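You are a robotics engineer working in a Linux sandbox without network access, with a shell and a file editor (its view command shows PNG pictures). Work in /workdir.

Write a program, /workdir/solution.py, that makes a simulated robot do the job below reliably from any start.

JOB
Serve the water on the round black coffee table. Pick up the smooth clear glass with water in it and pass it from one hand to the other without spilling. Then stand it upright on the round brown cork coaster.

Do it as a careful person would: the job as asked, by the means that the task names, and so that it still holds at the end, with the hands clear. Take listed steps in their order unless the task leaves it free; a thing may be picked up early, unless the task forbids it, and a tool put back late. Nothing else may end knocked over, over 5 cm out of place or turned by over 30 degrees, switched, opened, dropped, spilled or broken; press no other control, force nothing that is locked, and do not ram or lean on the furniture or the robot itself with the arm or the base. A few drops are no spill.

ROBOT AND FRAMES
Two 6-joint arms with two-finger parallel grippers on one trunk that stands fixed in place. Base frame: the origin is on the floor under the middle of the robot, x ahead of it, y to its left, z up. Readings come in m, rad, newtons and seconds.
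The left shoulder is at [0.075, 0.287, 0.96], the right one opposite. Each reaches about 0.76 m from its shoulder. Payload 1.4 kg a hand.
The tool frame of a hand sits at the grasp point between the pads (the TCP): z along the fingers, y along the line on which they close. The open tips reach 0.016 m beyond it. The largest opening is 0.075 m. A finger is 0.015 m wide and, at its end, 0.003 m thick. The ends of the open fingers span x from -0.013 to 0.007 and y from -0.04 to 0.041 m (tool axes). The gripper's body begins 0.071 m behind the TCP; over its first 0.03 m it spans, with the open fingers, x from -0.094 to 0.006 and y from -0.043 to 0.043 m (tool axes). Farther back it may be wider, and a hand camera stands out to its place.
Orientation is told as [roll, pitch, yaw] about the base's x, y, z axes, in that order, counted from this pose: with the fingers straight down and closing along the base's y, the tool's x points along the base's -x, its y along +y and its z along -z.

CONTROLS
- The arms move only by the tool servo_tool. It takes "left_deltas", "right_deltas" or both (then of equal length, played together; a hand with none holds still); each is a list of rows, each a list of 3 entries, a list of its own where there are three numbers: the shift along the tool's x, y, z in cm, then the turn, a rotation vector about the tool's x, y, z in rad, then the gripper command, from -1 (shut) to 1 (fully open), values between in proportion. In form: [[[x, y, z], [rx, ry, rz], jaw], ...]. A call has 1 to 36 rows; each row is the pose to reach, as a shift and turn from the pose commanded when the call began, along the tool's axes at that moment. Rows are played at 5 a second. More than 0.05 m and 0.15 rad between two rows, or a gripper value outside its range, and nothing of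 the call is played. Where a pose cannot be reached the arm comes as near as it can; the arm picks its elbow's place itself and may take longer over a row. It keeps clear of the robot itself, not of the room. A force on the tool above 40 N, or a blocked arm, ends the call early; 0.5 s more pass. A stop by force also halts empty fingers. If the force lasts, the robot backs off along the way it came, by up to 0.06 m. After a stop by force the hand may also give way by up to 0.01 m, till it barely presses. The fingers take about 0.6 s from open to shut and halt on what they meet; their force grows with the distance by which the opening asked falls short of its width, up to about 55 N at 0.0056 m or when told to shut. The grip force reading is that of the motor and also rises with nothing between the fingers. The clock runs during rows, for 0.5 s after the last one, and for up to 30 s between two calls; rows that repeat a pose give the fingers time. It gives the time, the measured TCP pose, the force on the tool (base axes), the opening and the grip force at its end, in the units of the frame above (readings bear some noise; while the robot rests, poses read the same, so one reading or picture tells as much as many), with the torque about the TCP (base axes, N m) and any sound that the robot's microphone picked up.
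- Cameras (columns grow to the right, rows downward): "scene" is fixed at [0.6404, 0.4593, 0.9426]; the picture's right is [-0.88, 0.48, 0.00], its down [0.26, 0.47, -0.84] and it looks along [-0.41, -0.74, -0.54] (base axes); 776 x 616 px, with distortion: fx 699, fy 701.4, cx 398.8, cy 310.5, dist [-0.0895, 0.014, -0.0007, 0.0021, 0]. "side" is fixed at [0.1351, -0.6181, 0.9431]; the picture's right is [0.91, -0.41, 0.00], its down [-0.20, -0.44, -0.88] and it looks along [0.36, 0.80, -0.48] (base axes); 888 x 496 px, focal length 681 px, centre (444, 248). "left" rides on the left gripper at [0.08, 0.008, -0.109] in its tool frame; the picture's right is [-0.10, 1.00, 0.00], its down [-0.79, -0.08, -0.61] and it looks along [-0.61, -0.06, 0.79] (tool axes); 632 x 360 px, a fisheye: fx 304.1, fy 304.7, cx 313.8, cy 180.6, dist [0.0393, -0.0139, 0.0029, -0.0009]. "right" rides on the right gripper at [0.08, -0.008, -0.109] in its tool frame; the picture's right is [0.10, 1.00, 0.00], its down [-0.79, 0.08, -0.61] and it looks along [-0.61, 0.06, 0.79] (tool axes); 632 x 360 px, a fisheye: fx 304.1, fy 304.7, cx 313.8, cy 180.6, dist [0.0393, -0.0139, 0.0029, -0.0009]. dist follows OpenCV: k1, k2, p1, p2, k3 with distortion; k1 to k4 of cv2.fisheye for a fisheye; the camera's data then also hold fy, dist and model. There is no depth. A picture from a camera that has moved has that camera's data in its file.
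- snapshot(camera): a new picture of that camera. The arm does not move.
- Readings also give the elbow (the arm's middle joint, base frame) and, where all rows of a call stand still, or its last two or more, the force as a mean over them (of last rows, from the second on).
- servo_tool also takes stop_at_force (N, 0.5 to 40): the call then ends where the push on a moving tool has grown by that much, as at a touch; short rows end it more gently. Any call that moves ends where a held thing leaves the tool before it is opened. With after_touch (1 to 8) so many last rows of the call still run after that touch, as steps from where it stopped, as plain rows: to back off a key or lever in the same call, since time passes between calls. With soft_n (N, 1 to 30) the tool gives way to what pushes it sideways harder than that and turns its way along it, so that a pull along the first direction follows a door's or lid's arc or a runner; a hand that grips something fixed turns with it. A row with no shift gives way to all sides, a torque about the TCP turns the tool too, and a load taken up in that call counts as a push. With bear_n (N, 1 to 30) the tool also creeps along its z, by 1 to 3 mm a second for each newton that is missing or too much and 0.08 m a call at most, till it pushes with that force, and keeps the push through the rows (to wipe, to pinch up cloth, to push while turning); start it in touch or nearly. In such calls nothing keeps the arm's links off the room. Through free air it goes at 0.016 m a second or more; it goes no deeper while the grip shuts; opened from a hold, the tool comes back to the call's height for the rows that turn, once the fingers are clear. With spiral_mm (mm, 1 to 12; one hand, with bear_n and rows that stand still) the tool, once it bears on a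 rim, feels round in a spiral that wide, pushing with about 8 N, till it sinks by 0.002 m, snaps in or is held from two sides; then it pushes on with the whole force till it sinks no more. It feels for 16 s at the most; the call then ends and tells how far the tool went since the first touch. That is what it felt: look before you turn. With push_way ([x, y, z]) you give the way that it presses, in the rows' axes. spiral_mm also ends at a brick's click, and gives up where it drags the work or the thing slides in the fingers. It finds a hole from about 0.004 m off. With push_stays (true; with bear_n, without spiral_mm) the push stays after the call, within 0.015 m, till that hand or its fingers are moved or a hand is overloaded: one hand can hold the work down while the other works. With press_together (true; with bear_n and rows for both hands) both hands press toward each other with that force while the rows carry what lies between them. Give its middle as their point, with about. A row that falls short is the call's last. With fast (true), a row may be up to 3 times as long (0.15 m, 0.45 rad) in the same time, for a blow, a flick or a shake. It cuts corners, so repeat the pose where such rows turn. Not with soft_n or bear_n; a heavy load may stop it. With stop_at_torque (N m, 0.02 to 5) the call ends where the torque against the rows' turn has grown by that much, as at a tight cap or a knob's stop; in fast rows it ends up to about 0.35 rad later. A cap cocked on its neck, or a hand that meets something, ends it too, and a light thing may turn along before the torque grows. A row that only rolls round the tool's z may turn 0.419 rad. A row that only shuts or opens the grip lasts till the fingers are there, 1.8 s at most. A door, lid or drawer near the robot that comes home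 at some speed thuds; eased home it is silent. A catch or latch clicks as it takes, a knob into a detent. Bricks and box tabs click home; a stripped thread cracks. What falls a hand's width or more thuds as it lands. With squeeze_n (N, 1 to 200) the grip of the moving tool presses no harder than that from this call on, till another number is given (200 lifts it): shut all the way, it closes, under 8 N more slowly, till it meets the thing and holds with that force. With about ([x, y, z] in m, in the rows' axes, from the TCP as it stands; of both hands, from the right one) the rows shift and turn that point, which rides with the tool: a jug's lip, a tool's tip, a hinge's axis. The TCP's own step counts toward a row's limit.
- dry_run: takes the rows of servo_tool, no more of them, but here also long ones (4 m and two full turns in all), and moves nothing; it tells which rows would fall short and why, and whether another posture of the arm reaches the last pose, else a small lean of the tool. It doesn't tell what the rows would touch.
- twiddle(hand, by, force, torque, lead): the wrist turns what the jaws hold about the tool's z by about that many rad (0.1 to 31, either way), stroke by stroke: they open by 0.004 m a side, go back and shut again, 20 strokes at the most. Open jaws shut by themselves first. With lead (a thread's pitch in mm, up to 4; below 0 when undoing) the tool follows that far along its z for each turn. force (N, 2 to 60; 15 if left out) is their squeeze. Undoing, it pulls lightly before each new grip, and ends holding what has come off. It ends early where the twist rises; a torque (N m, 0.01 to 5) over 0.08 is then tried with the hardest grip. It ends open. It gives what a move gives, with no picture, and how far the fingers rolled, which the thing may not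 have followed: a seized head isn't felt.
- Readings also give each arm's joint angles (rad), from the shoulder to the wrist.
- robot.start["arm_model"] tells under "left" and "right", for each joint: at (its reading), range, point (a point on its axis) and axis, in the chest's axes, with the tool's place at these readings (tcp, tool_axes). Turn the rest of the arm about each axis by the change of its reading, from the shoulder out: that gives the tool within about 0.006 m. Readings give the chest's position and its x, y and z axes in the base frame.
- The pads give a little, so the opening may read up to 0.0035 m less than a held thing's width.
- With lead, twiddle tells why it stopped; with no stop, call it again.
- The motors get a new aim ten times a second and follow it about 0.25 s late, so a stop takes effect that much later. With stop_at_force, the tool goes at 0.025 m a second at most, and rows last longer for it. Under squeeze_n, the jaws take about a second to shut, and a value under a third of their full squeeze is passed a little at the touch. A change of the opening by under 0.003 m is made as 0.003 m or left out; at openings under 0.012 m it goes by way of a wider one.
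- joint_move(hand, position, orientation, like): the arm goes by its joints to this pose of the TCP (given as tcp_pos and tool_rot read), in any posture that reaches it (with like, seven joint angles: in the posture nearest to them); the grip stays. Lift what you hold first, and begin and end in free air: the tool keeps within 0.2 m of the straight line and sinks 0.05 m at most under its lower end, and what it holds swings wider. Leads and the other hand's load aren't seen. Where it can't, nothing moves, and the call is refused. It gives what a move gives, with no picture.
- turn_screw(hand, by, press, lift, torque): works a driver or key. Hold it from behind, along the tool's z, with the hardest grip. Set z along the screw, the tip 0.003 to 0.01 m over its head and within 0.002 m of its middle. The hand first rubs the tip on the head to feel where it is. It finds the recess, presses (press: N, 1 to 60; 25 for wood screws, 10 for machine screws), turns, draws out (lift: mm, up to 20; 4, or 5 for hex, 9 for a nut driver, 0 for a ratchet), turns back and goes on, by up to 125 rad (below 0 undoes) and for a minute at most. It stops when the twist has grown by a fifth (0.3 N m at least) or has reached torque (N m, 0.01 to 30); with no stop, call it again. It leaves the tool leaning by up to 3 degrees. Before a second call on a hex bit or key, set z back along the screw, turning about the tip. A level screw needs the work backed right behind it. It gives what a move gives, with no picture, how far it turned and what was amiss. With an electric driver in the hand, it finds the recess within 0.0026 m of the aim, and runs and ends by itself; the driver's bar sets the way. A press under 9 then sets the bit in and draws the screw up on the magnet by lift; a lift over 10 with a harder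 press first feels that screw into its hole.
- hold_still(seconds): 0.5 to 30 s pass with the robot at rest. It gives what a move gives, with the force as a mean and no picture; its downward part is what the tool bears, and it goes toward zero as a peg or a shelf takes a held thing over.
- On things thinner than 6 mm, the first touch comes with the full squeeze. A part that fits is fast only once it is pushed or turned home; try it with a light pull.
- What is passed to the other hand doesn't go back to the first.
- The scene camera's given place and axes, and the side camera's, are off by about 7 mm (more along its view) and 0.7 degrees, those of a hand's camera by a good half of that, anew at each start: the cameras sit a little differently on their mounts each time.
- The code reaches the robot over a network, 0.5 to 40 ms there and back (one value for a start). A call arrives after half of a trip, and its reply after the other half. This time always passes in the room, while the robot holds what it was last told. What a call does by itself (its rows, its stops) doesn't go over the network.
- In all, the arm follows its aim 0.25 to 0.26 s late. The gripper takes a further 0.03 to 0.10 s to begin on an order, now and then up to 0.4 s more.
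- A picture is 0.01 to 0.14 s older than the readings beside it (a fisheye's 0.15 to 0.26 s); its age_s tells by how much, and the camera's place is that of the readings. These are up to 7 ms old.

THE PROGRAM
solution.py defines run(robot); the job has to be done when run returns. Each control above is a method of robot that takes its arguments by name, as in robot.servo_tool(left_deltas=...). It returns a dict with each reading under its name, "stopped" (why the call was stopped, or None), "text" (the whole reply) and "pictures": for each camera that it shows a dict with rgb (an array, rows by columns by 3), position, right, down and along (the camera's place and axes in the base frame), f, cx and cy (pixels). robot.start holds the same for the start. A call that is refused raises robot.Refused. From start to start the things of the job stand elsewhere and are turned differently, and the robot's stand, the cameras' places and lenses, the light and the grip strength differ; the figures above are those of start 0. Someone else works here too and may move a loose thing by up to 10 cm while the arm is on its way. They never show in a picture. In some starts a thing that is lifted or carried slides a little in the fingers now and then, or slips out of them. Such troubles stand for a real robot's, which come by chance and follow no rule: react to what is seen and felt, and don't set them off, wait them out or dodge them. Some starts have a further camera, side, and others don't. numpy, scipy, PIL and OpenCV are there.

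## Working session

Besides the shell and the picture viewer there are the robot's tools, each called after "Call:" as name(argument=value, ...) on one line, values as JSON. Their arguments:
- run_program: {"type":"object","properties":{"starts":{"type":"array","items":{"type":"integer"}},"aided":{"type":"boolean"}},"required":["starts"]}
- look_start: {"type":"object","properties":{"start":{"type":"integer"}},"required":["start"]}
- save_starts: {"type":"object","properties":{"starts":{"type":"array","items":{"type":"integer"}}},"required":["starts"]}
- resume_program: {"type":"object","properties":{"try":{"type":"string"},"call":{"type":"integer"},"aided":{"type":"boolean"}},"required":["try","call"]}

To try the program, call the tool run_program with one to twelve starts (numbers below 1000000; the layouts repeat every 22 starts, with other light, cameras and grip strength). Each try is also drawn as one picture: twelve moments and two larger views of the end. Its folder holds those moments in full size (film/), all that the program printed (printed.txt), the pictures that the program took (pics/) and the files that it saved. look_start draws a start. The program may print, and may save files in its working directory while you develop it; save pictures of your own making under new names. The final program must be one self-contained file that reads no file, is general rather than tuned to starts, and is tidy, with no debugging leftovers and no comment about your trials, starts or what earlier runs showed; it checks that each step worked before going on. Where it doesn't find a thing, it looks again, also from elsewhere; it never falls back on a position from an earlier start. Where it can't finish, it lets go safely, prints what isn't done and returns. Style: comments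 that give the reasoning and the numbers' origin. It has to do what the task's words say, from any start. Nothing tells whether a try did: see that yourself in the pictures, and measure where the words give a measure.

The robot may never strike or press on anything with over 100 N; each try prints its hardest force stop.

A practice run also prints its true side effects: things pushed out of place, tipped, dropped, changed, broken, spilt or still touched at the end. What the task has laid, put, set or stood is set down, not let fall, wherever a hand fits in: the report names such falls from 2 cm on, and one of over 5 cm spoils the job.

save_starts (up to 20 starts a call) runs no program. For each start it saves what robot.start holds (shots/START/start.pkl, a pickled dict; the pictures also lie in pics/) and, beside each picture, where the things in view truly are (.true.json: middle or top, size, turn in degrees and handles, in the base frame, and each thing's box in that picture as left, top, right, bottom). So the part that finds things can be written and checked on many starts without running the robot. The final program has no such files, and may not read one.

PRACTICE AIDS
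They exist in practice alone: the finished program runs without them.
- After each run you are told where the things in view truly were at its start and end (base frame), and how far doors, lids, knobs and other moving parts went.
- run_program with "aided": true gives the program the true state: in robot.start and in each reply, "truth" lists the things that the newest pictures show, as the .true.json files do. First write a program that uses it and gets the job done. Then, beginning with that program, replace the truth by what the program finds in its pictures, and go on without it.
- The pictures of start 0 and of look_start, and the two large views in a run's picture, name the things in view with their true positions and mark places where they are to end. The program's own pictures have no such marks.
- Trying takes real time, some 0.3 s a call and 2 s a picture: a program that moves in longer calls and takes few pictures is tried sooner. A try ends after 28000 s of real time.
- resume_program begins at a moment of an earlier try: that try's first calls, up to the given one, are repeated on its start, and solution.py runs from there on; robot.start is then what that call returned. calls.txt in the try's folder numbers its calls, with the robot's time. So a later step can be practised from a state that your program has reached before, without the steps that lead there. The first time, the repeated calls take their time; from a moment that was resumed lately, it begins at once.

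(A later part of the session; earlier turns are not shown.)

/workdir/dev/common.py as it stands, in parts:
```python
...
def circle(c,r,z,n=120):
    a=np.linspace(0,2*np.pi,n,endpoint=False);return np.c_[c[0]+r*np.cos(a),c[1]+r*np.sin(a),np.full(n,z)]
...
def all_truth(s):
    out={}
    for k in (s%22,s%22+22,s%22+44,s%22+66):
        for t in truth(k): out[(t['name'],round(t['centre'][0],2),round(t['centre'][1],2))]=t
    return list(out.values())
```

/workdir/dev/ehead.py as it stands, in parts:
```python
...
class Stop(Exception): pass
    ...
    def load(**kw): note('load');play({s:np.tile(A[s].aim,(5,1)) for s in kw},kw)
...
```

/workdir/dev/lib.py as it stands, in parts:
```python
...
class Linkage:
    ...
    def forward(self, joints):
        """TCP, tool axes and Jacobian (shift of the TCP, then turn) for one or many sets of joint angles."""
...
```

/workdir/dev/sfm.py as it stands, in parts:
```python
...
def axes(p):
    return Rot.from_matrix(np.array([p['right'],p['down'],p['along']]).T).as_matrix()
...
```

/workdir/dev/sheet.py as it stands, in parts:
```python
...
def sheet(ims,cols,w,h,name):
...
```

```bash
cd /workdir/dev; cat p1_base.py
```

```text
"""Serve a glass of water: pick it up, pass it to the other hand, stand it on the coaster."""

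import itertools

import cv2
import numpy as np
from scipy.spatial.transform import Rotation

TABLE_TOP, TABLE_RADIUS = 0.425, 0.2525
COASTER_TOP, COASTER_RADIUS = 0.431, 0.05
GLASS_HEIGHT, RIM_RADIUS = 0.118, 0.035
SIDES = ("left", "right")
UP = np.array([0.0, 0.0, 1.0])
FINGERS_DOWN = np.diag([-1.0, 1.0, -1.0])
JOINTS = [0, 1, 3, 4, 5, 6]
MAX_OPENING = 0.075


def unit(vectors):
    return vectors / (np.linalg.norm(vectors, axis=-1, keepdims=True) + 1e-12)


def turn(rotvec):
    return Rotation.from_rotvec(rotvec).as_matrix()


def rotvec(matrix):
    return Rotation.from_matrix(matrix).as_rotvec()


def level(heading):
    return np.stack([np.cos(heading), np.sin(heading), 0.0 * heading], -1)


def bearing(vector):
    return np.arctan2(vector[1], vector[0])


def at_height(point, z):
    return np.array([point[0], point[1], z])


def tool_axes(heading, lean):
    return turn(np.multiply.outer(heading, UP)) @ turn(np.multiply.outer(lean, [0, -1, 0])) @ FINGERS_DOWN


def read_pose(reading, side):
    axes = Rotation.from_euler("xyz", reading[f"{side}_tool_rot"]).as_matrix() @ FINGERS_DOWN
    return np.array(reading[f"{side}_tcp_pos"]), axes


def read_joints(reading, side):
    return np.array(reading[f"{side}_joint angles"])[JOINTS]


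class Linkage:
    def __init__(self, start, side):
        model = start["arm_model"][side]
        chest = np.array(start["chest position"])
        self.home = np.array(model["at"])[JOINTS]
        self.axes = unit(np.array(model["axis"])[JOINTS])
        self.points = np.array(model["point"])[JOINTS] + chest
        self.low, self.high = np.array(model["range"])[JOINTS].T
        self.tcp = np.array(model["tcp"]) + chest
        self.tool = read_pose(start, side)[1]

    def forward(self, joints):
        """TCP, tool axes and Jacobian (shift of the TCP, then turn) for one or many sets of joint angles."""
        rotation, shift, axes, points = np.eye(3) + 0 * joints[..., :1, None], 0.0, [], []
        for axis, point, angle in zip(self.axes, self.points, np.moveaxis(joints - self.home, -1, 0)):
            axes.append(rotation @ axis)
            points.append(rotation @ point + shift)
            rotation = rotation @ turn(angle[..., None] * axis)
            shift = points[-1] - rotation @ point
        tcp = rotation @ self.tcp + shift
        jacobian = np.concatenate([np.cross(axes, tcp - np.array(points)), axes], -1)
        return tcp, rotation @ self.tool, np.moveaxis(jacobian, 0, -1)

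    def inverse(self, tcp, axes):
        """Joint angles for one or many poses, and by how much (rad) they keep off the joints' ends (-1: out of reach)."""
        joints = np.broadcast_to(self.home, np.shape(tcp)[:-1] + (6,))
        weight = np.repeat([1.0, 0.2], 3)[:, None]
        for _ in range(25):
            here, here_axes, jacobian = self.forward(joints)
            error = weight * np.concatenate([tcp - here, rotvec(axes @ here_axes.mT)], -1)[..., None]
            if np.abs(error).max() < 2e-5:
                break
            jacobian = weight * jacobian
            step = np.linalg.solve(jacobian.mT @ jacobian + 1e-4 * np.eye(6), jacobian.mT @ error)[..., 0]
            step /= np.maximum(1.0, np.abs(step).max(-1, keepdims=True) / 0.4)
            joints = np.clip(joints + step, self.low, self.high)
        room = np.minimum(joints - self.low, self.high - joints).min(-1)
        return joints, np.where(np.abs(error).max((-1, -2)) < 5e-4, room, -1.0)


def given_pose(data):
    axes = np.array([data["right"], data["down"], data["along"]]).T
    return np.array(data["position"], float), Rotation.from_matrix(axes).as_matrix()


class Camera:
    """Where a camera truly is. `error` holds shift and turn on the mount, then the joints' offsets."""

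    def __init__(self, start, name):
        self.name = name
        self.position, self.axes = given_pose(start["pictures"][name])
        self.linkage = Linkage(start, name) if name in SIDES else None
        if self.linkage:
            tcp, tool = read_pose(start, name)
            self.position, self.axes = tool.T @ (self.position - tcp), tool.T @ self.axes
            self.spread = np.repeat([0.004, 0.006, 0.04], [3, 3, 6])
        else:
            self.spread = np.repeat([0.008, 0.012], 3)
        self.error = np.zeros_like(self.spread)

    def mount(self):
        return self.position + self.error[:3], turn(self.error[3:6]) @ self.axes


class View:
    def __init__(self, camera, data, reading):
        self.camera, self.data = camera, data
        self.rgb = data["rgb"].astype(np.float32)
        self.play = np.zeros(6)
        if camera.linkage:
            self.joints = read_joints(reading, camera.name)
            self.opening = reading[f"{camera.name}_gripper_width"]
        self.update()

    def update(self):
        """Work out the pose, and how it shifts and turns with each of the camera's errors."""
        self.position, self.axes = self.camera.mount()
        self.jacobian = np.eye(6)
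        if self.camera.linkage:
            self.tcp, self.tool, arm = self.camera.linkage.forward(self.joints + self.camera.error[6:] + self.play)
            self.position, self.axes = self.tcp + self.tool @ self.position, self.tool @ self.axes
            self.tcp_jacobian = arm[:3].copy()
            arm[:3] += np.cross(arm[3:].T, self.position - self.tcp).T
            self.jacobian = np.c_[np.kron(np.eye(2), self.tool), arm]

    def project(self, points):
        data = self.data
        x, y, z = np.moveaxis((points - self.position) @ self.axes, -1, 0)
        k = data.get("dist", np.zeros(5))
        if data.get("model") == "fisheye":
            across = np.hypot(x, y) + 1e-12
            angle = np.minimum(np.arctan2(across, z), 1.6)
            scale = angle * np.polyval([*k[::-1], 1.0], angle ** 2) / across
            x, y = x * scale, y * scale
        else:
            z = np.maximum(z, 0.7 * np.hypot(x, y) + 1e-6)
            x, y = x / z, y / z
            r2 = x * x + y * y
            scale = np.polyval([k[4], k[1], k[0], 1.0], r2)
            x, y = (x * scale + 2 * k[2] * x * y + k[3] * (r2 + 2 * x * x),
                    y * scale + 2 * k[3] * x * y + k[2] * (r2 + 2 * y * y))
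        return np.stack([data["f"] * x + data["cx"], data.get("fy", data["f"]) * y + data["cy"]], -1)

    def inside(self, pixels):
        return ((pixels > 1) & (pixels < np.array(self.rgb.shape[1::-1]) - 2)).all(-1)


def sample(image, pixels):
    pixels = pixels.astype(np.float32)
    return cv2.remap(image, pixels[..., 0], pixels[..., 1], cv2.INTER_LINEAR, borderMode=cv2.BORDER_REPLICATE)


def pixel_normals(view, points, along, outward):
    pixels = view.project(points)
    tangent = unit(view.project(points + 1e-4 * along) - pixels)
    normals = tangent[..., ::-1] * [1, -1]
    sign = np.sign(np.sum((view.project(points + 1e-4 * outward) - pixels) * normals, -1, keepdims=True))
    return pixels, normals * sign


def spokes(count):
    angles = np.linspace(0, 2 * np.pi, count, endpoint=False)
    return np.c_[np.cos(angles), np.sin(angles), np.zeros(count)]


FINGER_EDGES = np.array([
    [(6.2, 20.9, -45.0), (5.7, 7.7, -12.3), (0, 1, 0)],
    [(5.7, 7.7, -12.3), (5.3, 3.0, 15.8), (0, 1, 0)],
    [(-7.6, 0.4, 16.2), (-39.6, 1.5, -22.8), (0, -1, 0)]]) / 1000


def finger_outline(opening):
    share = np.linspace(0.1, 0.9, 10)[:, None, None]
    first, last, outward = np.moveaxis(FINGER_EDGES, 1, 0)
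    one = np.array(np.broadcast_arrays(first + share * (last - first) + [0, opening / 2, 0],
                                       unit(last - first), unit(outward))).reshape(3, -1, 3)
    return np.concatenate([one, one * [1, -1, 1]], axis=1)


def finger_edges(views):
    view = views[0]
    image = cv2.GaussianBlur(np.log(np.mean([v.rgb[..., 0] for v in views], 0) + 8), (0, 0), 0.7)
    local, along, outward = finger_outline(view.opening)
    points = view.tcp + local @ view.tool.T
    normals = pixel_normals(view, points, along @ view.tool.T, outward @ view.tool.T)[1]
    shifts = np.array(list(itertools.product(np.arange(-0.015, 0.0151, 0.001), repeat=3))) - view.camera.error[:3]
    pixels = view.project(points - (shifts @ view.tool.T)[:, None])
    step = sample(image, pixels + 1.5 * normals) - sample(image, pixels - 1.5 * normals)
    pixels = pixels[np.tanh(step / 0.3).mean(1).argmax()]
    offsets = np.arange(-3, 3.01, 0.1)
    line = pixels[:, None] + offsets[:, None] * normals[:, None]
    image = np.exp(image)
    step = sample(image, line + normals[:, None]) - sample(image, line - normals[:, None])
    good = step.max(1) > 8
    return local[good], (pixels + offsets[step.argmax(1), None] * normals)[good], normals[good]


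def disc_edges(view, centre, radius, bright, reach):
    out = spokes(40 if bright else 120)
    points = centre + radius * out
    facing = np.sum((view.position - points) * out, 1) > 0
    if bright:
        points[facing, 2] -= 0.003
    pixels, normals = pixel_normals(view, points, np.cross(UP, out), -out if bright else out)
    offsets = np.arange(-reach - 4, reach + 4.01, 0.2)
    line = pixels[:, None] + offsets[:, None] * normals[:, None]
    colour = sample(view.rgb, line)
    red = colour[..., 0]
    dark, light = red[:, :-40], colour[:, 40:]
    fits = ((dark < 0.5 * light[..., 0]) & (light[..., 0] > 1.25 * light[..., 2]) & (light[..., 0] > 60)
            & view.inside(line[:, :-40]) & view.inside(line[:, 40:]))
    step = (red[:, 25:-15] - red[:, 15:-25]) * fits
    offsets = offsets[20:-20]
    best = (step * (1 - 0.5 * (offsets / reach) ** 2 * (reach > 4))).argmax(1)
    good = (step.max(1) > 20) & (bright | ~facing)
    return points[good] - centre, (pixels + offsets[best, None] * normals)[good], normals[good]


def edge_rows(view, points, seen, normals):
    """How far (px) the seen edges lie from the points, and how the points' picture moves with them."""
    pixels = view.project(points)
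    slope = np.sum((view.project(points + 1e-5 * np.eye(3)[:, None]) - pixels) * normals, -1).T / 1e-5
    return np.sum((seen - pixels) * normals, 1), slope, np.c_[-slope, np.cross(slope, points - view.position)]


def calibrate(views, discs, reaches):
    cameras = list({view.camera.name: view.camera for view in views}.values())
    unknowns = [c.error for c in cameras] + [v.play for v in views] + [centre for centre, _, _ in discs]
    ends = np.cumsum([len(u) for u in unknowns])
    columns = {id(u): slice(end - len(u), end) for u, end in zip(unknowns, ends)}
    fingers = []
    for camera in cameras:
        if camera.linkage:
            own = [v for v in views if v.camera is camera]
            fingers.append((own[0], *finger_edges(own)))

    for reach in reaches:
        edges = [(view, centre, *disc_edges(view, centre, radius, bright, reach))
                 for view in views for centre, radius, bright in discs]
        for tolerance in (reach, reach / 2, reach / 4):
            rows, sides = [], []

            def add(miss, weight, *parts):
                row = np.zeros((len(miss), ends[-1]))
                for unknown, slope in parts:
                    row[:, columns[id(unknown)]] = slope
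                rows.append((row.T * weight).T)
                sides.append(miss * weight)

            for view, centre, offsets, seen, normals in edges:
                miss, slope, twist = edge_rows(view, centre + offsets, seen, normals)
                parts = [(centre, slope), (view.camera.error, twist @ view.jacobian)]
                if view.camera.linkage:
                    parts.append((view.play, twist @ view.jacobian[:, 6:]))
                add(miss, 1 / max(1.0, tolerance) / (1 + (miss / tolerance) ** 2), *parts)
            for view, local, seen, normals in fingers:
                miss, _, twist = edge_rows(view, view.tcp + local @ view.tool.T, seen, normals)
                add(miss, 1 / (1 + (miss / tolerance) ** 2),
                    (view.camera.error, twist @ view.jacobian * np.repeat([1, 0], 6)))
                add(-view.tcp_jacobian @ view.camera.error[6:], 1 / 0.005,
                    (view.camera.error, np.c_[np.zeros((3, 6)), view.tcp_jacobian]))
            for camera in cameras:
                add(-camera.error, 1 / camera.spread, (camera.error, np.eye(len(camera.error))))
            for view in views:
                add(-view.play, 1 / 0.002, (view.play, np.eye(6)))
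            for centre, _, _ in discs:
                add(np.zeros(1), 1e6, (centre, UP))
            step = np.linalg.lstsq(np.concatenate(rows), np.concatenate(sides), rcond=None)[0]
            for unknown in unknowns:
                unknown += step[columns[id(unknown)]]
            for view in views:
                view.update()
    return np.reshape([np.sum(np.abs(edge_rows(view, centre + offsets, seen, normals)[0]) < 1.2)
                       for view, centre, offsets, seen, normals in edges], (len(views), -1))


def plane_grid(centre, half, cell):
    steps = np.arange(-half, half + cell / 2, cell)
    return centre + np.stack([*np.meshgrid(steps, steps), np.zeros((len(steps),) * 2)], -1)


def ring_kernels(radius, width):
    steps = np.arange(-int(radius + 3 * width), int(radius + 3 * width) + 1)
    x, y = np.meshgrid(steps, steps)
    ring = np.exp(-0.5 * ((np.hypot(x, y) - radius) / width) ** 2)
    return (ring / ring.sum()).astype(np.float32), np.arctan2(y, x).astype(np.float32)


def disc_votes(view, grid, radius, blur):
    cell = grid[0, 1, 0] - grid[0, 0, 0]
    pixels = view.project(grid)
    warmth = np.clip(cv2.GaussianBlur(view.rgb[..., 0] - view.rgb[..., 2], (0, 0), 1.0), 15, 55) / 40
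    image = cv2.GaussianBlur(sample(warmth, pixels), (0, 0), blur / cell)
    down, right = np.gradient(image) * view.inside(pixels) * np.float32(2.5 * blur / cell)
    ring, angle = ring_kernels(radius / cell, 0.7)
    return -cv2.filter2D(right, -1, ring * np.cos(angle), borderType=cv2.BORDER_CONSTANT) - cv2.filter2D(down, -1, ring * np.sin(angle), borderType=cv2.BORDER_CONSTANT)


def peak(grid, votes):
    index = np.unravel_index(votes.argmax(), votes.shape)
    return grid[index].copy(), votes[index]


def find_table(views):
    grid = plane_grid(np.array([0.55, 0.0, TABLE_TOP]), 0.7, 0.008)
    return peak(grid, -np.mean([disc_votes(view, grid, TABLE_RADIUS, 0.016) for view in views], 0))


def find_coaster(views, table, blur):
    grid = plane_grid(at_height(table, COASTER_TOP), TABLE_RADIUS + 0.02, 0.003)
    votes = np.mean([disc_votes(view, grid, COASTER_RADIUS, blur) for view in views], 0)
    return peak(grid, votes * (np.linalg.norm(grid - table, axis=-1) < TABLE_RADIUS - 0.02))
```

```bash
cd /workdir/dev; cat p2_rims.py p3_fit.py
```

```text
def rim_votes(view, grid, radius):
    """For each cell of a level grid: how much of a thin ring of this radius shows round it, and how much is in view."""
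    cell = grid[0, 1, 0] - grid[0, 0, 0]
    pixels = view.project(grid)
    image = cv2.GaussianBlur(np.log(view.rgb[..., 1] + view.rgb[..., 2] + 20), (0, 0), 0.7)
    image = cv2.GaussianBlur(sample(image, pixels), (0, 0), 0.7)
    down, right = np.gradient(image)
    (dd, dr), rr = np.gradient(down), np.gradient(right, axis=1)
    across, diagonal = dd - rr, -2 * dr
    seen = view.inside(pixels).astype(np.float32)
    weight = seen * (dd + rr < 0) / (np.hypot(across, diagonal) + 0.015)
    ring, angle = ring_kernels(radius / cell, 0.6)
    def spread(image, kernel):
        return cv2.filter2D(image, -1, kernel, borderType=cv2.BORDER_CONSTANT)
    return spread(across * weight, ring * np.cos(2 * angle)) + spread(diagonal * weight, ring * np.sin(2 * angle)), spread(seen, ring)


def find_rims(views, centre, half, radius, count):
    grid = plane_grid(centre, half, 0.0015)
    votes, seen = np.sum([rim_votes(view, grid, radius) for view in views], 0)
    votes /= np.maximum(seen, 0.6 * len(views))
    found = []
    for _ in range(count):
        found.append(peak(grid, votes))
        votes[np.linalg.norm(grid - found[-1][0], axis=-1) < 0.05] = 0
    return found


PROFILE = np.array([(0, 0.0358), (0.012, 0.0365), (0.03, 0.0365), (0.068, 0.034), (0.1, 0.031), (0.116, 0.029)])
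RIM_RADIUS = 0.0347


def edge_field(view):
    """Per pixel, the direction across the local edge as a doubled angle; faint and strong edges count nearly alike."""
    image = cv2.GaussianBlur(np.log(view.rgb + 20), (0, 0), 1.0)
    down, right = np.gradient(image, axis=(0, 1))
    field = np.dstack([(right ** 2 - down ** 2).sum(-1), (2 * right * down).sum(-1)])
    field /= np.linalg.norm(field, axis=-1, keepdims=True) + EDGE0
    down, right = np.gradient(cv2.GaussianBlur(image[..., 1] + image[..., 2], (0, 0), 1.3))
    (dd, dr), rr = np.gradient(down), np.gradient(right, axis=1)
    ridges = np.dstack([dd - rr, -2 * dr]) * (dd + rr < 0)[..., None]
    return field, ridges / (np.linalg.norm(ridges, axis=-1, keepdims=True) + RIDGE0)

EDGE0=1e-3;RIDGE0=.01
def agreement(view, field, lines):
    pixels = view.project(lines)
    x, y = np.moveaxis(unit(np.diff(pixels, axis=1)), -1, 0)
    middles = (pixels[:, 1:] + pixels[:, :-1]) / 2
    found = sample(field, middles)
    return ((found[..., 0] * (y * y - x * x) - found[..., 1] * 2 * x * y) * view.inside(middles)).mean(1)


def glass_lines(eye, rim, axis):
    rim, axis = rim[:, None], axis[:, None]
    height = np.sum((eye - rim) * axis, -1, keepdims=True)
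    toward = eye - rim - height * axis
    distance = np.linalg.norm(toward, axis=-1, keepdims=True)
    toward = toward / distance
    across = np.cross(axis, toward)
    def at(depth, radius, angle):
        return rim - depth * axis + radius * (np.cos(angle) * toward + np.sin(angle) * across)
    depth = np.linspace(0.002, 0.112, 15)[:, None]
    radius = np.interp(depth, *PROFILE.T)
    taper = -np.gradient(radius, depth[:, 0], axis=0)
    angle = np.arccos(np.clip((radius + taper * (height + depth)) / distance, -1, 1))
    return (at(0, RIM_RADIUS, np.linspace(-np.pi, np.pi, 41)[:, None]), at(depth, radius, angle), at(depth, radius, -angle),
            at(*PROFILE[-1], np.linspace(-1.1, 1.1, 9)[:, None]))


def fit_glass(views, rim, axis, low, high, tilt):
    rng = np.random.default_rng(0)
    low, high = np.r_[rim + low, axis[:2] - tilt], np.r_[rim + high, axis[:2] + tilt]
    fields = [edge_field(view) for view in views]
    def poses(x): return x[..., :3], unit(np.insert(x[..., 3:], 2, 1.0, axis=-1))
    def score(x):
        total = 0
        for view, (edges, ridges) in zip(views, blurred):
            ring, one, other, foot = glass_lines(view.position, *poses(x))
            total += .5 * agreement(view, ridges, ring) + .2 * agreement(view, edges, one) + .2 * agreement(view, edges, other) + .1 * agreement(view, edges, foot)
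        return total / len(views)
    x = rng.uniform(low, high, (3000, 5))
    for blur, count in ((3.5, 200), (2.0, 100), (0.8, 50)):
        blurred = [[cv2.GaussianBlur(f, (0, 0), blur) for f in pair] for pair in fields]
        scores = score(x)
        best = np.argsort(-scores)[:count]
        x, scores = x[best], scores[best]
        for _ in range(15):
            a, b = x[rng.integers(count, size=(2, count))]
            leaders = x[np.argsort(-scores)[rng.integers(count // 5, size=count)]]
            tried = np.clip(x + rng.uniform(0.2, 0.9, (count, 1)) * (leaders - x + a - b), low, high)
            new = score(tried)
            x[new > scores] = tried[new > scores]
            scores = np.maximum(new, scores)
    return *poses(x[scores.argmax()]), scores.max()
```

```bash
cd /workdir/dev; cat ehead.py e7.py e8.py wrap.py
```

```text
FRICTION=np.array([2.8,10,4,3.5,5,4.5])/1000
SAG=np.repeat([.036,.28],3)
class Arm:
    def __init__(s,cam,start):
        s.cam=cam;s.side=cam.name;s.L=cam.linkage;s.q=read_joints(start,s.side);s.cmd=s.q.copy();s.aim=s.q.copy();s.jaw=1.
        s.trim=np.zeros(6);s.lead=np.zeros(6);s.load=0.;s.com=np.array([.06,.035,.035])
    def pose(s): return s.L.forward(s.q+s.cam.error[6:])[:2]
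class Stop(Exception): pass
def run(robot):
    try: run2(robot)
    except Stop: pass
def run2(robot):
    st=robot.start;cams={c:Camera(st,c) for c in st['pictures']};A={s:Arm(cams[s],st) for s in SIDES};last=[st]
    def play(paths,loads={}):
        kw={}
        for s,Q in paths.items():
            a=A[s];leads=[]
            for q in Q:
                a.lead=np.clip(a.lead+10*(q-a.aim),-FRICTION,FRICTION);a.aim=q;leads.append(a.lead)
            _,R,J=a.L.forward(Q+a.cam.error[6:]);lev=J[:,2]+np.einsum('ni,nij->nj',np.cross(R@a.com,UP),J[:,3:])
            sh=np.linspace(a.load,loads.get(s,a.load),len(Q)+1)[1:,None];a.load=sh[-1,0];a.lev=lev[-1]
            Q=Q+leads+a.trim+sh*lev*SAG
            p0,R0,_=a.L.forward(a.cmd);p,R,_=a.L.forward(Q);a.cmd=Q[-1]
            kw[s+'_deltas']=[[u.tolist(),v.tolist(),a.jaw] for u,v in zip(100*(p-p0)@R0,rotvec(R0.T@R))]
        d=last[0]=robot.servo_tool(**kw)
        for s in SIDES: A[s].q=read_joints(d,s)
        note('state',**{s:dict(cmd=A[s].cmd,aim=A[s].aim,err=cams[s].error.copy(),load=A[s].load,lev=getattr(A[s],'lev',None),trim=A[s].trim.copy()) for s in SIDES})
        if d['stopped']: print('STOP',d['stopped']);snap('stop','left','right','scene');robot.hold_still(seconds=1);raise Stop
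    def go(v=.03,**goals):
        D={}
        for s,(p,R) in goals.items():
            a=A[s];p0,R0,_=a.L.forward(a.aim+a.cam.error[6:]);D[s]=(p0,R0,p-p0,rotvec(R@R0.T))
        n=min(34,2+int(1.5*max(max(np.linalg.norm(d[2]),np.linalg.norm(d[3])/4) for d in D.values())/v));t=np.minimum(1,np.arange(1,n+2)/n)[:,None];t=t*t*(3-2*t);paths={}
        for s,(p0,R0,dp,dr) in D.items():
            a=A[s];Q,m=a.L.inverse(p0+t*dp,turn(t*dr)@R0);paths[s]=Q-a.cam.error[6:]
            if m.min()<.05: pass
        play(paths)
    def settle(*sides):
        for i in range(2):
            for s in sides:
                a=A[s];e=a.aim-a.q;e=e*(abs(e)>.0015);a.trim=np.clip(a.trim+e,-.03,.03);a.lead=np.clip(a.lead+10*e,-FRICTION,FRICTION)
            play({s:np.tile(A[s].aim,(2,1)) for s in sides})
    def snap(tag,*names):
        note(tag);return [View(cams[c],robot.snapshot(camera=c)['pictures'][c],last[0]) for c in names]
    def jaw(s,v):
        A[s].jaw=v;play({s:np.tile(A[s].aim,(4,1))});print(s,'w',last[0][s+'_gripper_width'],[t['tilt'] for t in last[0]['truth'] if 'clear' in t['name']]);return last[0][s+'_gripper_width']
    def load(**kw): note('load');play({s:np.tile(A[s].aim,(5,1)) for s in kw},kw)
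    def wiggle(s):
        for k in (1,-1):
            note('wig'+s);play({s:A[s].aim+k*np.array([.5,1,1,.7,.4,.15,0,0])[:,None]*np.array([.015,.025,-.025,.03,.03,.03])})
    T,_=find_table([View(cams[c],p,st) for c,p in st['pictures'].items()]);V=[];M=np.array([np.clip(T[0],.56,.6),np.clip(T[1],-.04,.04),0]);mid=bearing(M)
    for h,d,z,l in ((35,.24,.77,0),(80,.2,.73,15),(60,.2,.70,35),(25,.24,.67,30)):
        go(**{s:(at_height(M-d*level(mid+k*np.radians(h)),z),tool_axes(mid+k*np.radians(h),np.radians(l))) for s,k in (('left',-1),('right',1))})
        V+=snap('survey',*SIDES)
    V+=snap('survey',*[c for c in cams if c not in SIDES])
    calibrate(V,[(T,TABLE_RADIUS,False)],(40,20));C,s2=find_coaster(V,T,.009)
    calibrate(V,[(T,TABLE_RADIUS,False),(C,COASTER_RADIUS,True)],(16,8,4,3))
    g,sc=find_rims(V,at_height(T,.543),.26,.0347,1)[0];note('found',g=g,C=C,T=T,errs={c:cams[c].error.copy() for c in cams})
    def true(d,n='clear'): return np.array([t['centre'] for t in d['truth'] if n in t['name']][0])
    def head(s,p,k):
        v=p-A[s].L.points[0];return bearing(v)+k*np.interp(np.hypot(*v[:2]),[.3,.5,.6],[.95,.6,.3])
    h=head('right',g,1);R=tool_axes(h,np.radians(70));A['right'].com=R.T@(.006*level(h)-.04*UP)
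    def side(g,up=0,back=0): return at_height(g,.425+.082+up)-(back+.006)*level(h),R
    go(right=side(g,.06,.06),left=(np.array([.4,.3,.7]),tool_axes(-1.,.4)))
    go(.015,right=side(g,0,.035));settle('right');snap('hover','right','scene')
    go(.004,right=side(g));snap('down','right')
    if jaw('right',-1)<.002: return
    snap('shut','right');load(right=1)
    go(.01,right=side(g,.04));snap('lift','right')
    for i in range(4): go(.015,right=side(C,.04));go(.015,right=side(g,.04))
    go(.015,right=side(C,.03));settle('right');snap('over','right')
    go(.006,right=side(C,.006));load(right=0);jaw('right',1);snap('set','right');go(.005,right=side(C,.006,.05));snap('end','right')
    h=bearing(g-A['right'].L.points[0]);R=tool_axes(h,np.radians(30));A['right'].com=R.T@(.004*level(h)+.033*level(h+np.pi/2)-.06*UP)
    def side(g,up=0,back=0): return at_height(g,.543-.015+up)-(back+.002)*level(h)-.032*level(h+np.pi/2),R
    A['right'].jaw=-.1
    go(right=side(g,.07),left=(np.array([.4,.3,.7]),tool_axes(-1.,.4)))
    go(.015,right=side(g,.045));settle('right');snap('hover','right','scene')
    go(.008,right=side(g));snap('down','right')
    robot.servo_tool(right_deltas=[[[0,0,0],[0,0,0],-.1]],squeeze_n=SQ)
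    if jaw('right',-1)<.001: return
    print(last[0]['right_finger_force'])
    snap('shut','right');load(right=1)
    go(.01,right=side(g,.035));snap('lift','right');C=g+[-.06,.06,0]
    for i in range(5): go(.012,right=side(C,.035));go(.012,right=side(g,.035));snap('carry','right')
    go(.015,right=side(g,.02));settle('right');snap('over','right')
    go(.006,right=side(g));load(right=0);jaw('right',-.1);snap('set','right');go(.01,right=side(g,.07));snap('end','right')
SQ=15


import pickle as _pickle, time as _time, traceback as _tb
_LOG = []
class _Robot:
    def __init__(s, r):
        s._r = r; s.start = r.start; s.Refused = r.Refused; _LOG.clear(); _LOG.append(('start', {}, r.start, ''))
    def __getattr__(s, name):
        def call(**kw):
            d = getattr(s._r, name)(**kw)
            _LOG.append((name, kw, d, '>'.join(f.name for f in _tb.extract_stack()[-8:-1])))
            return d
        return call
def note(tag, **kw): _LOG.append(('note', kw, {}, tag))
_run = run
def run(robot):
    t = _time.process_time()
    try: _run(_Robot(robot))
    finally:
        _pickle.dump(_LOG, open('log.pkl', 'wb'))
        print('cpu %.0f' % (_time.process_time() - t))
```

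```bash
cd /workdir/dev; cat common.py sheet.py an1.py shows.py t_fit.py t_cube.py; cat ../shots/0/pics/*scene*.true.json; ls ../runs/010_start3 ../runs/010_start3/*; cat ../runs/010_start3/calls.txt | head -20
```

```text
import pickle, json, glob, os, numpy as np
def load(s):
    return pickle.load(open(f'/workdir/shots/{s}/start.pkl','rb'))
def truth(s):
    out={}
    for f in glob.glob(f'/workdir/shots/{s}/pics/*.true.json'):
        for t in json.load(open(f))['things']:
            out[(t['name'],tuple(t['centre']))]=t
    return list(out.values())
import cv2
def project(p,P):
    R=np.array([p['right'],p['down'],p['along']]);q=(np.asarray(P,float)-p['position'])@R.T
    fy=p.get('fy',p['f']);k=p.get('dist');m=p.get('model')
    if m=='fisheye':
        r=np.hypot(q[...,0],q[...,1])+1e-12;t=np.arctan2(r,q[...,2]);td=t*(1+k[0]*t**2+k[1]*t**4+k[2]*t**6+k[3]*t**8)
        x,y=q[...,0]*td/r,q[...,1]*td/r
    else:
        x,y=q[...,0]/q[...,2],q[...,1]/q[...,2]
        if k is not None:
            r2=x*x+y*y;g=1+k[0]*r2+k[1]*r2**2+k[4]*r2**3
            x,y=x*g+2*k[2]*x*y+k[3]*(r2+2*x*x),y*g+k[2]*(r2+2*y*y)+2*k[3]*x*y
    return np.stack([p['f']*x+p['cx'],fy*y+p['cy']],-1)
def thing(s,name):
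    return [t for t in truth(s) if name in t['name']][0]
def circle(c,r,z,n=120):
    a=np.linspace(0,2*np.pi,n,endpoint=False);return np.c_[c[0]+r*np.cos(a),c[1]+r*np.sin(a),np.full(n,z)]
def dots(im,uv,col=(255,0,0),k=1):
    for u,v in (np.asarray(uv).reshape(-1,2)+.5)*k-.5:
        if 0<=u<im.shape[1]-1 and 0<=v<im.shape[0]-1: im[int(round(v)),int(round(u))]=col
def bright(im,g=.7): return (255*(im/255)**g).astype(np.uint8)
def all_truth(s):
    out={}
    for k in (s%22,s%22+22,s%22+44,s%22+66):
        for t in truth(k): out[(t['name'],round(t['centre'][0],2),round(t['centre'][1],2))]=t
    return list(out.values())
import sys,cv2
from common import *
def sheet(ims,cols,w,h,name):
    rows=(len(ims)+cols-1)//cols
    S=np.zeros((rows*h,cols*w,3),np.uint8)
    for i,(lab,im) in enumerate(ims):
        k=min(w/im.shape[1],h/im.shape[0])
        r=cv2.resize(im,(int(im.shape[1]*k),int(im.shape[0]*k)),interpolation=cv2.INTER_AREA if k<1 else cv2.INTER_CUBIC)
        r=np.ascontiguousarray(r[:,:,::-1]) if r.ndim==3 else cv2.cvtColor(r,cv2.COLOR_GRAY2BGR)
        cv2.putText(r,str(lab),(3,14),0,0.5,(0,255,255),1)
        S[i//cols*h:i//cols*h+r.shape[0],i%cols*w:i%cols*w+r.shape[1]]=r
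    cv2.imwrite(name,S)
if __name__=='__main__':
    sheet([(s,load(s)['pictures']['scene']['rgb']) for s in range(12)],4,500,380,'/tmp/a.png')
    sheet([(s,load(s)['pictures']['right']['rgb']) for s in range(12)],3,632,360,'/tmp/b.png')
    d=load(0)['pictures']
    sheet([('',d['scene']['rgb'][240:440,60:360]),('',d['side']['rgb'][296:496,480:780]),('',d['left']['rgb'][90:290,80:380]),('',d['right']['rgb'][90:290,280:580])],2,900,600,'/tmp/c.png')
import sys
from sheet import *;from lib import *
np.set_printoptions(formatter={'float':'{:4.0f}'.format},linewidth=190)
for r in sys.argv[1:]:
    print(r);L=pickle.load(open(f'../runs/{r}/log.pkl','rb'));K={s:Linkage(L[0][2],s) for s in SIDES};off=None;tag=''
    for m,kw,d,t in L:
        if m=='servo_tool': last=d
        if m=='note' and t=='found': off=at_height(kw['C']-thing(int(r.split('start')[1])%22,'coaster')['centre'],0)
        if m=='note' and not kw: tag+=' '+t
        if m=='note' and t=='state' and off is not None:
            g=[x for x in last['truth'] if 'clear' in x['name']][0];out='%11s'%tag[-11:];tag=''
            for s in ('right','left'):
                e=kw[s]['err'][6:];p,R,_=K[s].forward(read_joints(last,s)+e);h=bearing(R[:,2]);rel=1000*(g['centre']+off-p)@turn(h*UP)
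                if np.linalg.norm(rel)<250: out+=' |%s %s ln %4.1f rl %4.1f w %4.1f e %s'%(s[0],rel,np.degrees(np.arccos(-R[2,2])),np.degrees(R[2,1]),1000*last[s+'_gripper_width'],1000*(p-K[s].forward(kw[s]['aim']+e)[0])@turn(h*UP))
            print(out,g['tilt'],g['centre'])
import sys
from sheet import *
r=sys.argv[1];L=pickle.load(open(f'../runs/{r}/log.pkl','rb'));ims=[];tag=''
for m,kw,d,t in L:
    if m=='note' and not kw: tag=t
    if m=='snapshot' and tag!='survey': ims.append((tag+' '+kw['camera'],bright(d['pictures'][kw['camera']]['rgb'])))
sheet(ims,4,480,274,'/tmp/a.png')
import sys,time
from sheet import *;import lib;from lib import *
np.set_printoptions(formatter={'float':'{:5.1f}'.format},linewidth=190)
def closeups(r,tags=('hover','down','lift','over','set','end')):
    L=pickle.load(open(f'../runs/{r}/log.pkl','rb'));st=L[0][2];cams={c:Camera(st,c) for c in st['pictures']};tag=''
    for m,kw,d,t in [x for x in L if x[3]=='found']+L:
        if m=='servo_tool': last=d
        if m=='note' and not kw: tag=t
        if m=='note' and t=='found':
            off=at_height(kw['C']-thing(int(r.split('start')[1])%22,'coaster')['centre'],0)
            for c in cams: cams[c].error=kw['errs'][c]
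        if m=='snapshot' and tag in tags and kw['camera'] in SIDES:
            g=[x for x in d['truth'] if 'clear' in x['name']][0]
            yield tag,View(cams[kw['camera']],d['pictures'][kw['camera']],last),g['centre']+off,g['tilt']
if __name__=='__main__':
    rng=np.random.default_rng(1);ims=[]
    for r in sys.argv[1:]:
        out=r[:3]+r[9:]
        for tag,v,c,tilt in closeups(r,('hover','lift','over','end')):
            t=time.process_time();guess=c+.059*UP+rng.uniform([-.008,-.008,-.005],[.008,.008,.035])
            rim,ax,s=fit_glass([v],guess,UP,np.array([-.02,-.02,-.05]),np.array([.02,.02,.012]),.22)
            out+=' | %s %4.1f/%d %.2f'%(1000*(rim-.059*ax-c),np.degrees(np.arccos(ax[2])),tilt,s)
            im=bright(v.data['rgb'])
            for l in glass_lines(v.position,rim[None],ax[None]): dots(im,v.project(l))
            ims.append((r[9:]+tag,im[:300,150:500]))
        print(out,'%.2fs'%(time.process_time()-t))
    sheet(ims[:24],6,350,300,'/tmp/a.png')
from t_fit import *
ims=[]
for r in sys.argv[1:]:
    L=pickle.load(open(f'../runs/{r}/log.pkl','rb'));st=L[0][2];cams={c:Camera(st,c) for c in st['pictures']};tag=''
    for m,kw,d,t in [x for x in L if x[3]=='found']+L:
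        if m=='servo_tool': last=d
        if m=='note' and not kw: tag=t
        if m=='note' and t=='found':
            for c in cams: cams[c].error=kw['errs'][c]
        if m=='snapshot' and tag=='hover':
            v=View(cams[kw['camera']],d['pictures'][kw['camera']],last)
            if kw['camera']=='right': h=v;continue
            k=3;im=cv2.resize(bright(v.data['rgb'],.55),None,fx=k,fy=k,interpolation=cv2.INTER_CUBIC)
            P=np.array(list(itertools.product((-.0125,.0125),(-.0125,.0125),(-.025,0))));uv=((v.project(h.position+P@h.axes.T)+.5)*k).astype(int)
            for i in range(8):
                for b in (1,2,4):
                    if not i&b: cv2.line(im,tuple(uv[i]),tuple(uv[i|b]),(255,0,0),1)
            c=((v.project((h.position+h.tcp)/2+.04*UP))*k).astype(int);im=np.pad(im,((400,400),(400,400),(0,0)))
            ims.append((r,im[c[1]+50:c[1]+750,c[0]+70:c[0]+730]))
sheet([i for i in ims if i[1].size],3,660,700,'/tmp/a.png')
{"time_s": 0.0, "things": [{"name": "used clear glass", "centre": [0.474, -0.224, 0.484], "size": [0.074, 0.072, 0.118], "yaw": -46.0, "tilt": 0, "foot_top_z": [0.425, 0.543], "box": [189, 265, 257, 377]}, {"name": "coaster", "centre": [0.468, -0.021, 0.428], "size": [0.1, 0.1, 0.006], "yaw": 9.0, "tilt": 0, "foot_top_z": [0.425, 0.431], "box": [251, 431, 351, 505]}, {"name": "used paper cup", "centre": [0.547, 0.083, 0.464], "size": [0.066, 0.065, 0.078], "yaw": 10.0, "tilt": 0, "foot_top_z": [0.425, 0.503], "box": [212, 483, 301, 599]}, {"name": "used amber glass", "centre": [0.591, -0.182, 0.486], "size": [0.092, 0.09, 0.122], "yaw": 45.0, "tilt": 0, "foot_top_z": [0.425, 0.547], "box": [77, 299, 175, 430]}, {"name": "used smoked glass", "centre": [0.681, 0.042, 0.486], "size": [0.092, 0.09, 0.122], "yaw": 45.0, "tilt":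 0, "foot_top_z": [0.425, 0.547], "box": [-3, 457, 139, 631]}, {"name": "used paper cup", "centre": [0.678, -0.06, 0.464], "size": [0.066, 0.065, 0.078], "yaw": 165.0, "tilt": 0, "foot_top_z": [0.425, 0.503], "box": [20, 429, 103, 480]}, {"name": "round coffee table", "centre": [0.546, -0.051, 0.212], "size": [0.505, 0.505, 0.425], "yaw": 45.0, "tilt": 0, "foot_top_z": [0.0, 0.425], "box": [-7, 332, 470, 638]}]}../runs/010_start3/calls.txt
../runs/010_start3/film.png
../runs/010_start3/log.pkl
../runs/010_start3/printed.txt
../runs/010_start3/solution.py

../runs/010_start3:
calls.txt
film
film.png
log.pkl
pics
printed.txt
solution.py

../runs/010_start3/film:
00_0s.png
01_6s.png
02_11s.png
03_19s.png
04_24s.png
05_31s.png
06_37s.png
07_44s.png
08_50s.png
09_61s.png
10_68s.png
11_71s.png

../runs/010_start3/pics:
000_left.json
000_left.png
000_right.json
000_right.png
000_scene.json
000_scene.png
000_side.json
000_side.png
002_left.json
002_left.png
003_right.json
003_right.png
006_left.json
006_left.png
007_right.json
007_right.png
009_left.json
009_left.png
010_right.json
010_right.png
012_left.json
012_left.png
013_right.json
013_right.png
014_scene.json
014_scene.png
015_side.json
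015_side.png
021_right.json
021_right.png
022_scene.json
022_scene.png
024_right.json
024_right.png
028_right.json
028_right.png
031_right.json
031_right.png
035_right.json
035_right.png
039_right.json
039_right.png
043_right.json
043_right.png
047_right.json
047_right.png
051_right.json
051_right.png
056_right.json
056_right.png
061_right.json
061_right.png
063_right.json
063_right.png
1 2.6 s servo_tool
2 2.6 s snapshot
3 2.7 s snapshot
4 5.8 s servo_tool
5 5.8 s snapshot
6 5.8 s snapshot
7 8.2 s servo_tool
8 8.2 s snapshot
9 8.2 s snapshot
10 10.8 s servo_tool
11 10.8 s snapshot
12 10.8 s snapshot
13 10.8 s snapshot
14 10.9 s snapshot
15 15.8 s servo_tool
16 17.3 s servo_tool
17 18.2 s servo_tool
18 19.1 s servo_tool
19 19.2 s snapshot
20 19.2 s snapshot
```

View /workdir/start0/pics/000_scene.png

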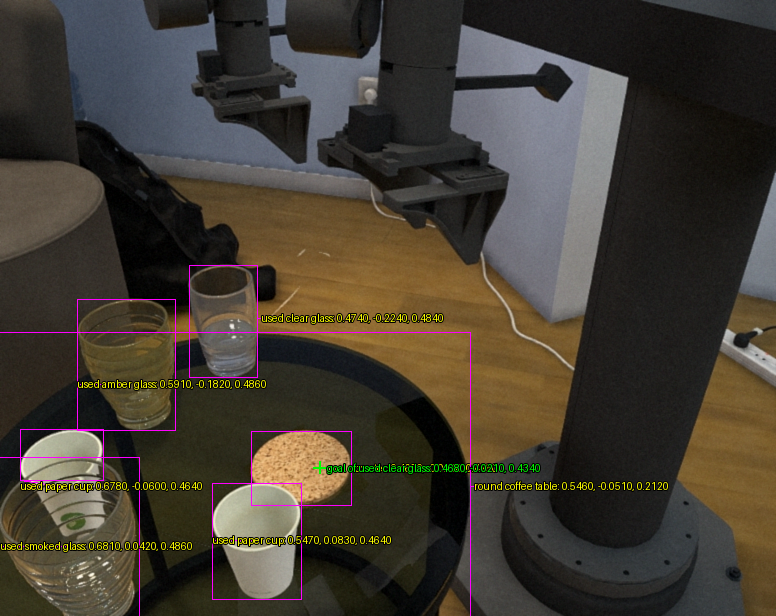

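```bash
cd /workdir/dev; cat > /tmp/a.py <<'E'
import sys;sys.path.insert(0,'/workdir/dev')
from sheet import *;from lib import *
np.set_printoptions(precision=3,suppress=True,linewidth=160)
st=load(0);L=Linkage(st,'right')
print(L.home);print(L.low);print(L.high);print(L.points);print(L.axes);print(L.tcp)
print((L.points-L.tcp)@L.tool)
for e in np.arange(1.5,3.2,.2):
    q=L.home.copy();q[2]=e;q[3]=L.home[3]+(e-L.home[2])*np.sign(-L.axes[2]@L.axes[3]);p,R,J=L.forward(q);w=p+L.points[3]-L.tcp;print(round(e,2),np.linalg.norm(w-L.points[1]).round(3),end='; ')
print()
ims=[]
for s in range(22):
    im=np.full((330,330,3),255,np.uint8)
    f=lambda p:(int(165-p[1]*400),int(400-p[0]*400))
    for t in all_truth(s):
        col=(0,0,255) if 'clear' in t['name'] else (200,120,0) if 'coaster' in t['name'] else (0,0,0)
        cv2.circle(im,f(t['centre']),int(t['size'][0]*200),col,1 if col==(0,0,0) else -1)
    ims.append((s,im))
sheet(ims,6,330,330,'/tmp/a.png')
L=pickle.load(open('../runs/010_start3/log.pkl','rb'))
print([d['text'] for m,kw,d,t in L if m=='servo_tool'][12])
E
python /tmp/a.py
```

```text
[0.045 0.86  2.027 0.252 1.562 0.045]
[-2.583 -1.536  0.035 -1.536  0.035 -2.059]
[3.019 2.059 3.054 1.536 3.107 2.059]
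[[ 0.06  -0.3    0.919]
 [ 0.08  -0.299  0.96 ]
 [ 0.28  -0.29   1.132]
 [ 0.4   -0.285  0.91 ]
 [ 0.439 -0.283  0.836]
 [ 0.4   -0.285  0.801]]
[[ 0.     0.     1.   ]
 [-0.045  0.999  0.   ]
 [-0.045  0.999  0.   ]
 [-0.045  0.999  0.   ]
 [-0.999 -0.045 -0.003]
 [ 0.003  0.009 -1.   ]]
[ 0.356 -0.283  0.67 ]
[[ 0.295 -0.015 -0.251]
 [ 0.275 -0.014 -0.291]
 [ 0.075 -0.003 -0.463]
 [-0.044  0.001 -0.24 ]
 [-0.084  0.002 -0.166]
 [-0.044  0.    -0.131]]
1.5 0.417; 1.7 0.385; 1.9 0.349; 2.1 0.309; 2.3 0.266; 2.5 0.221; 2.7 0.173; 2.9 0.124; 3.1 0.073; 
clock: 27.9
left_tcp_pos: [0.4052, 0.2979, 0.7011]
left_tool_rot: [0.001, -0.412, -0.981]
left_wrist_force: [-2.1, -0.8, 1.6]
left_moment: [0.05, 0.02, 0.04]
left_gripper_width: 0.075
left_finger_force: 0.1
left_joint angles: [-0.059, 0.698, 0.0, 2.164, 0.061, 1.22, -1.002]
left_elbow: [0.2489, 0.3109, 1.1622]
right_tcp_pos: [0.4957, -0.1533, 0.563]
right_tool_rot: [0.047, -0.459, 0.337]
right_wrist_force: [1.5, 0.7, -4.6]
right_moment: [-0.08, -0.05, 0.05]
right_gripper_width: 0.0041
right_finger_force: 60.2
right_joint angles: [0.305, 1.335, 0.0, 1.567, -0.218, 1.51, -0.028]
right_elbow: [0.324, -0.2169, 1.0219]
right joints allow a turn about the tool's z of: [2.094, -2.094]
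chest position: [-0.0002, 0.0, 0.9601]
chest axes: [[1.0, 0.0, -0.0001], [0.0, 1.0, 0.0], [0.0001, 0.0, 1.0]]
```

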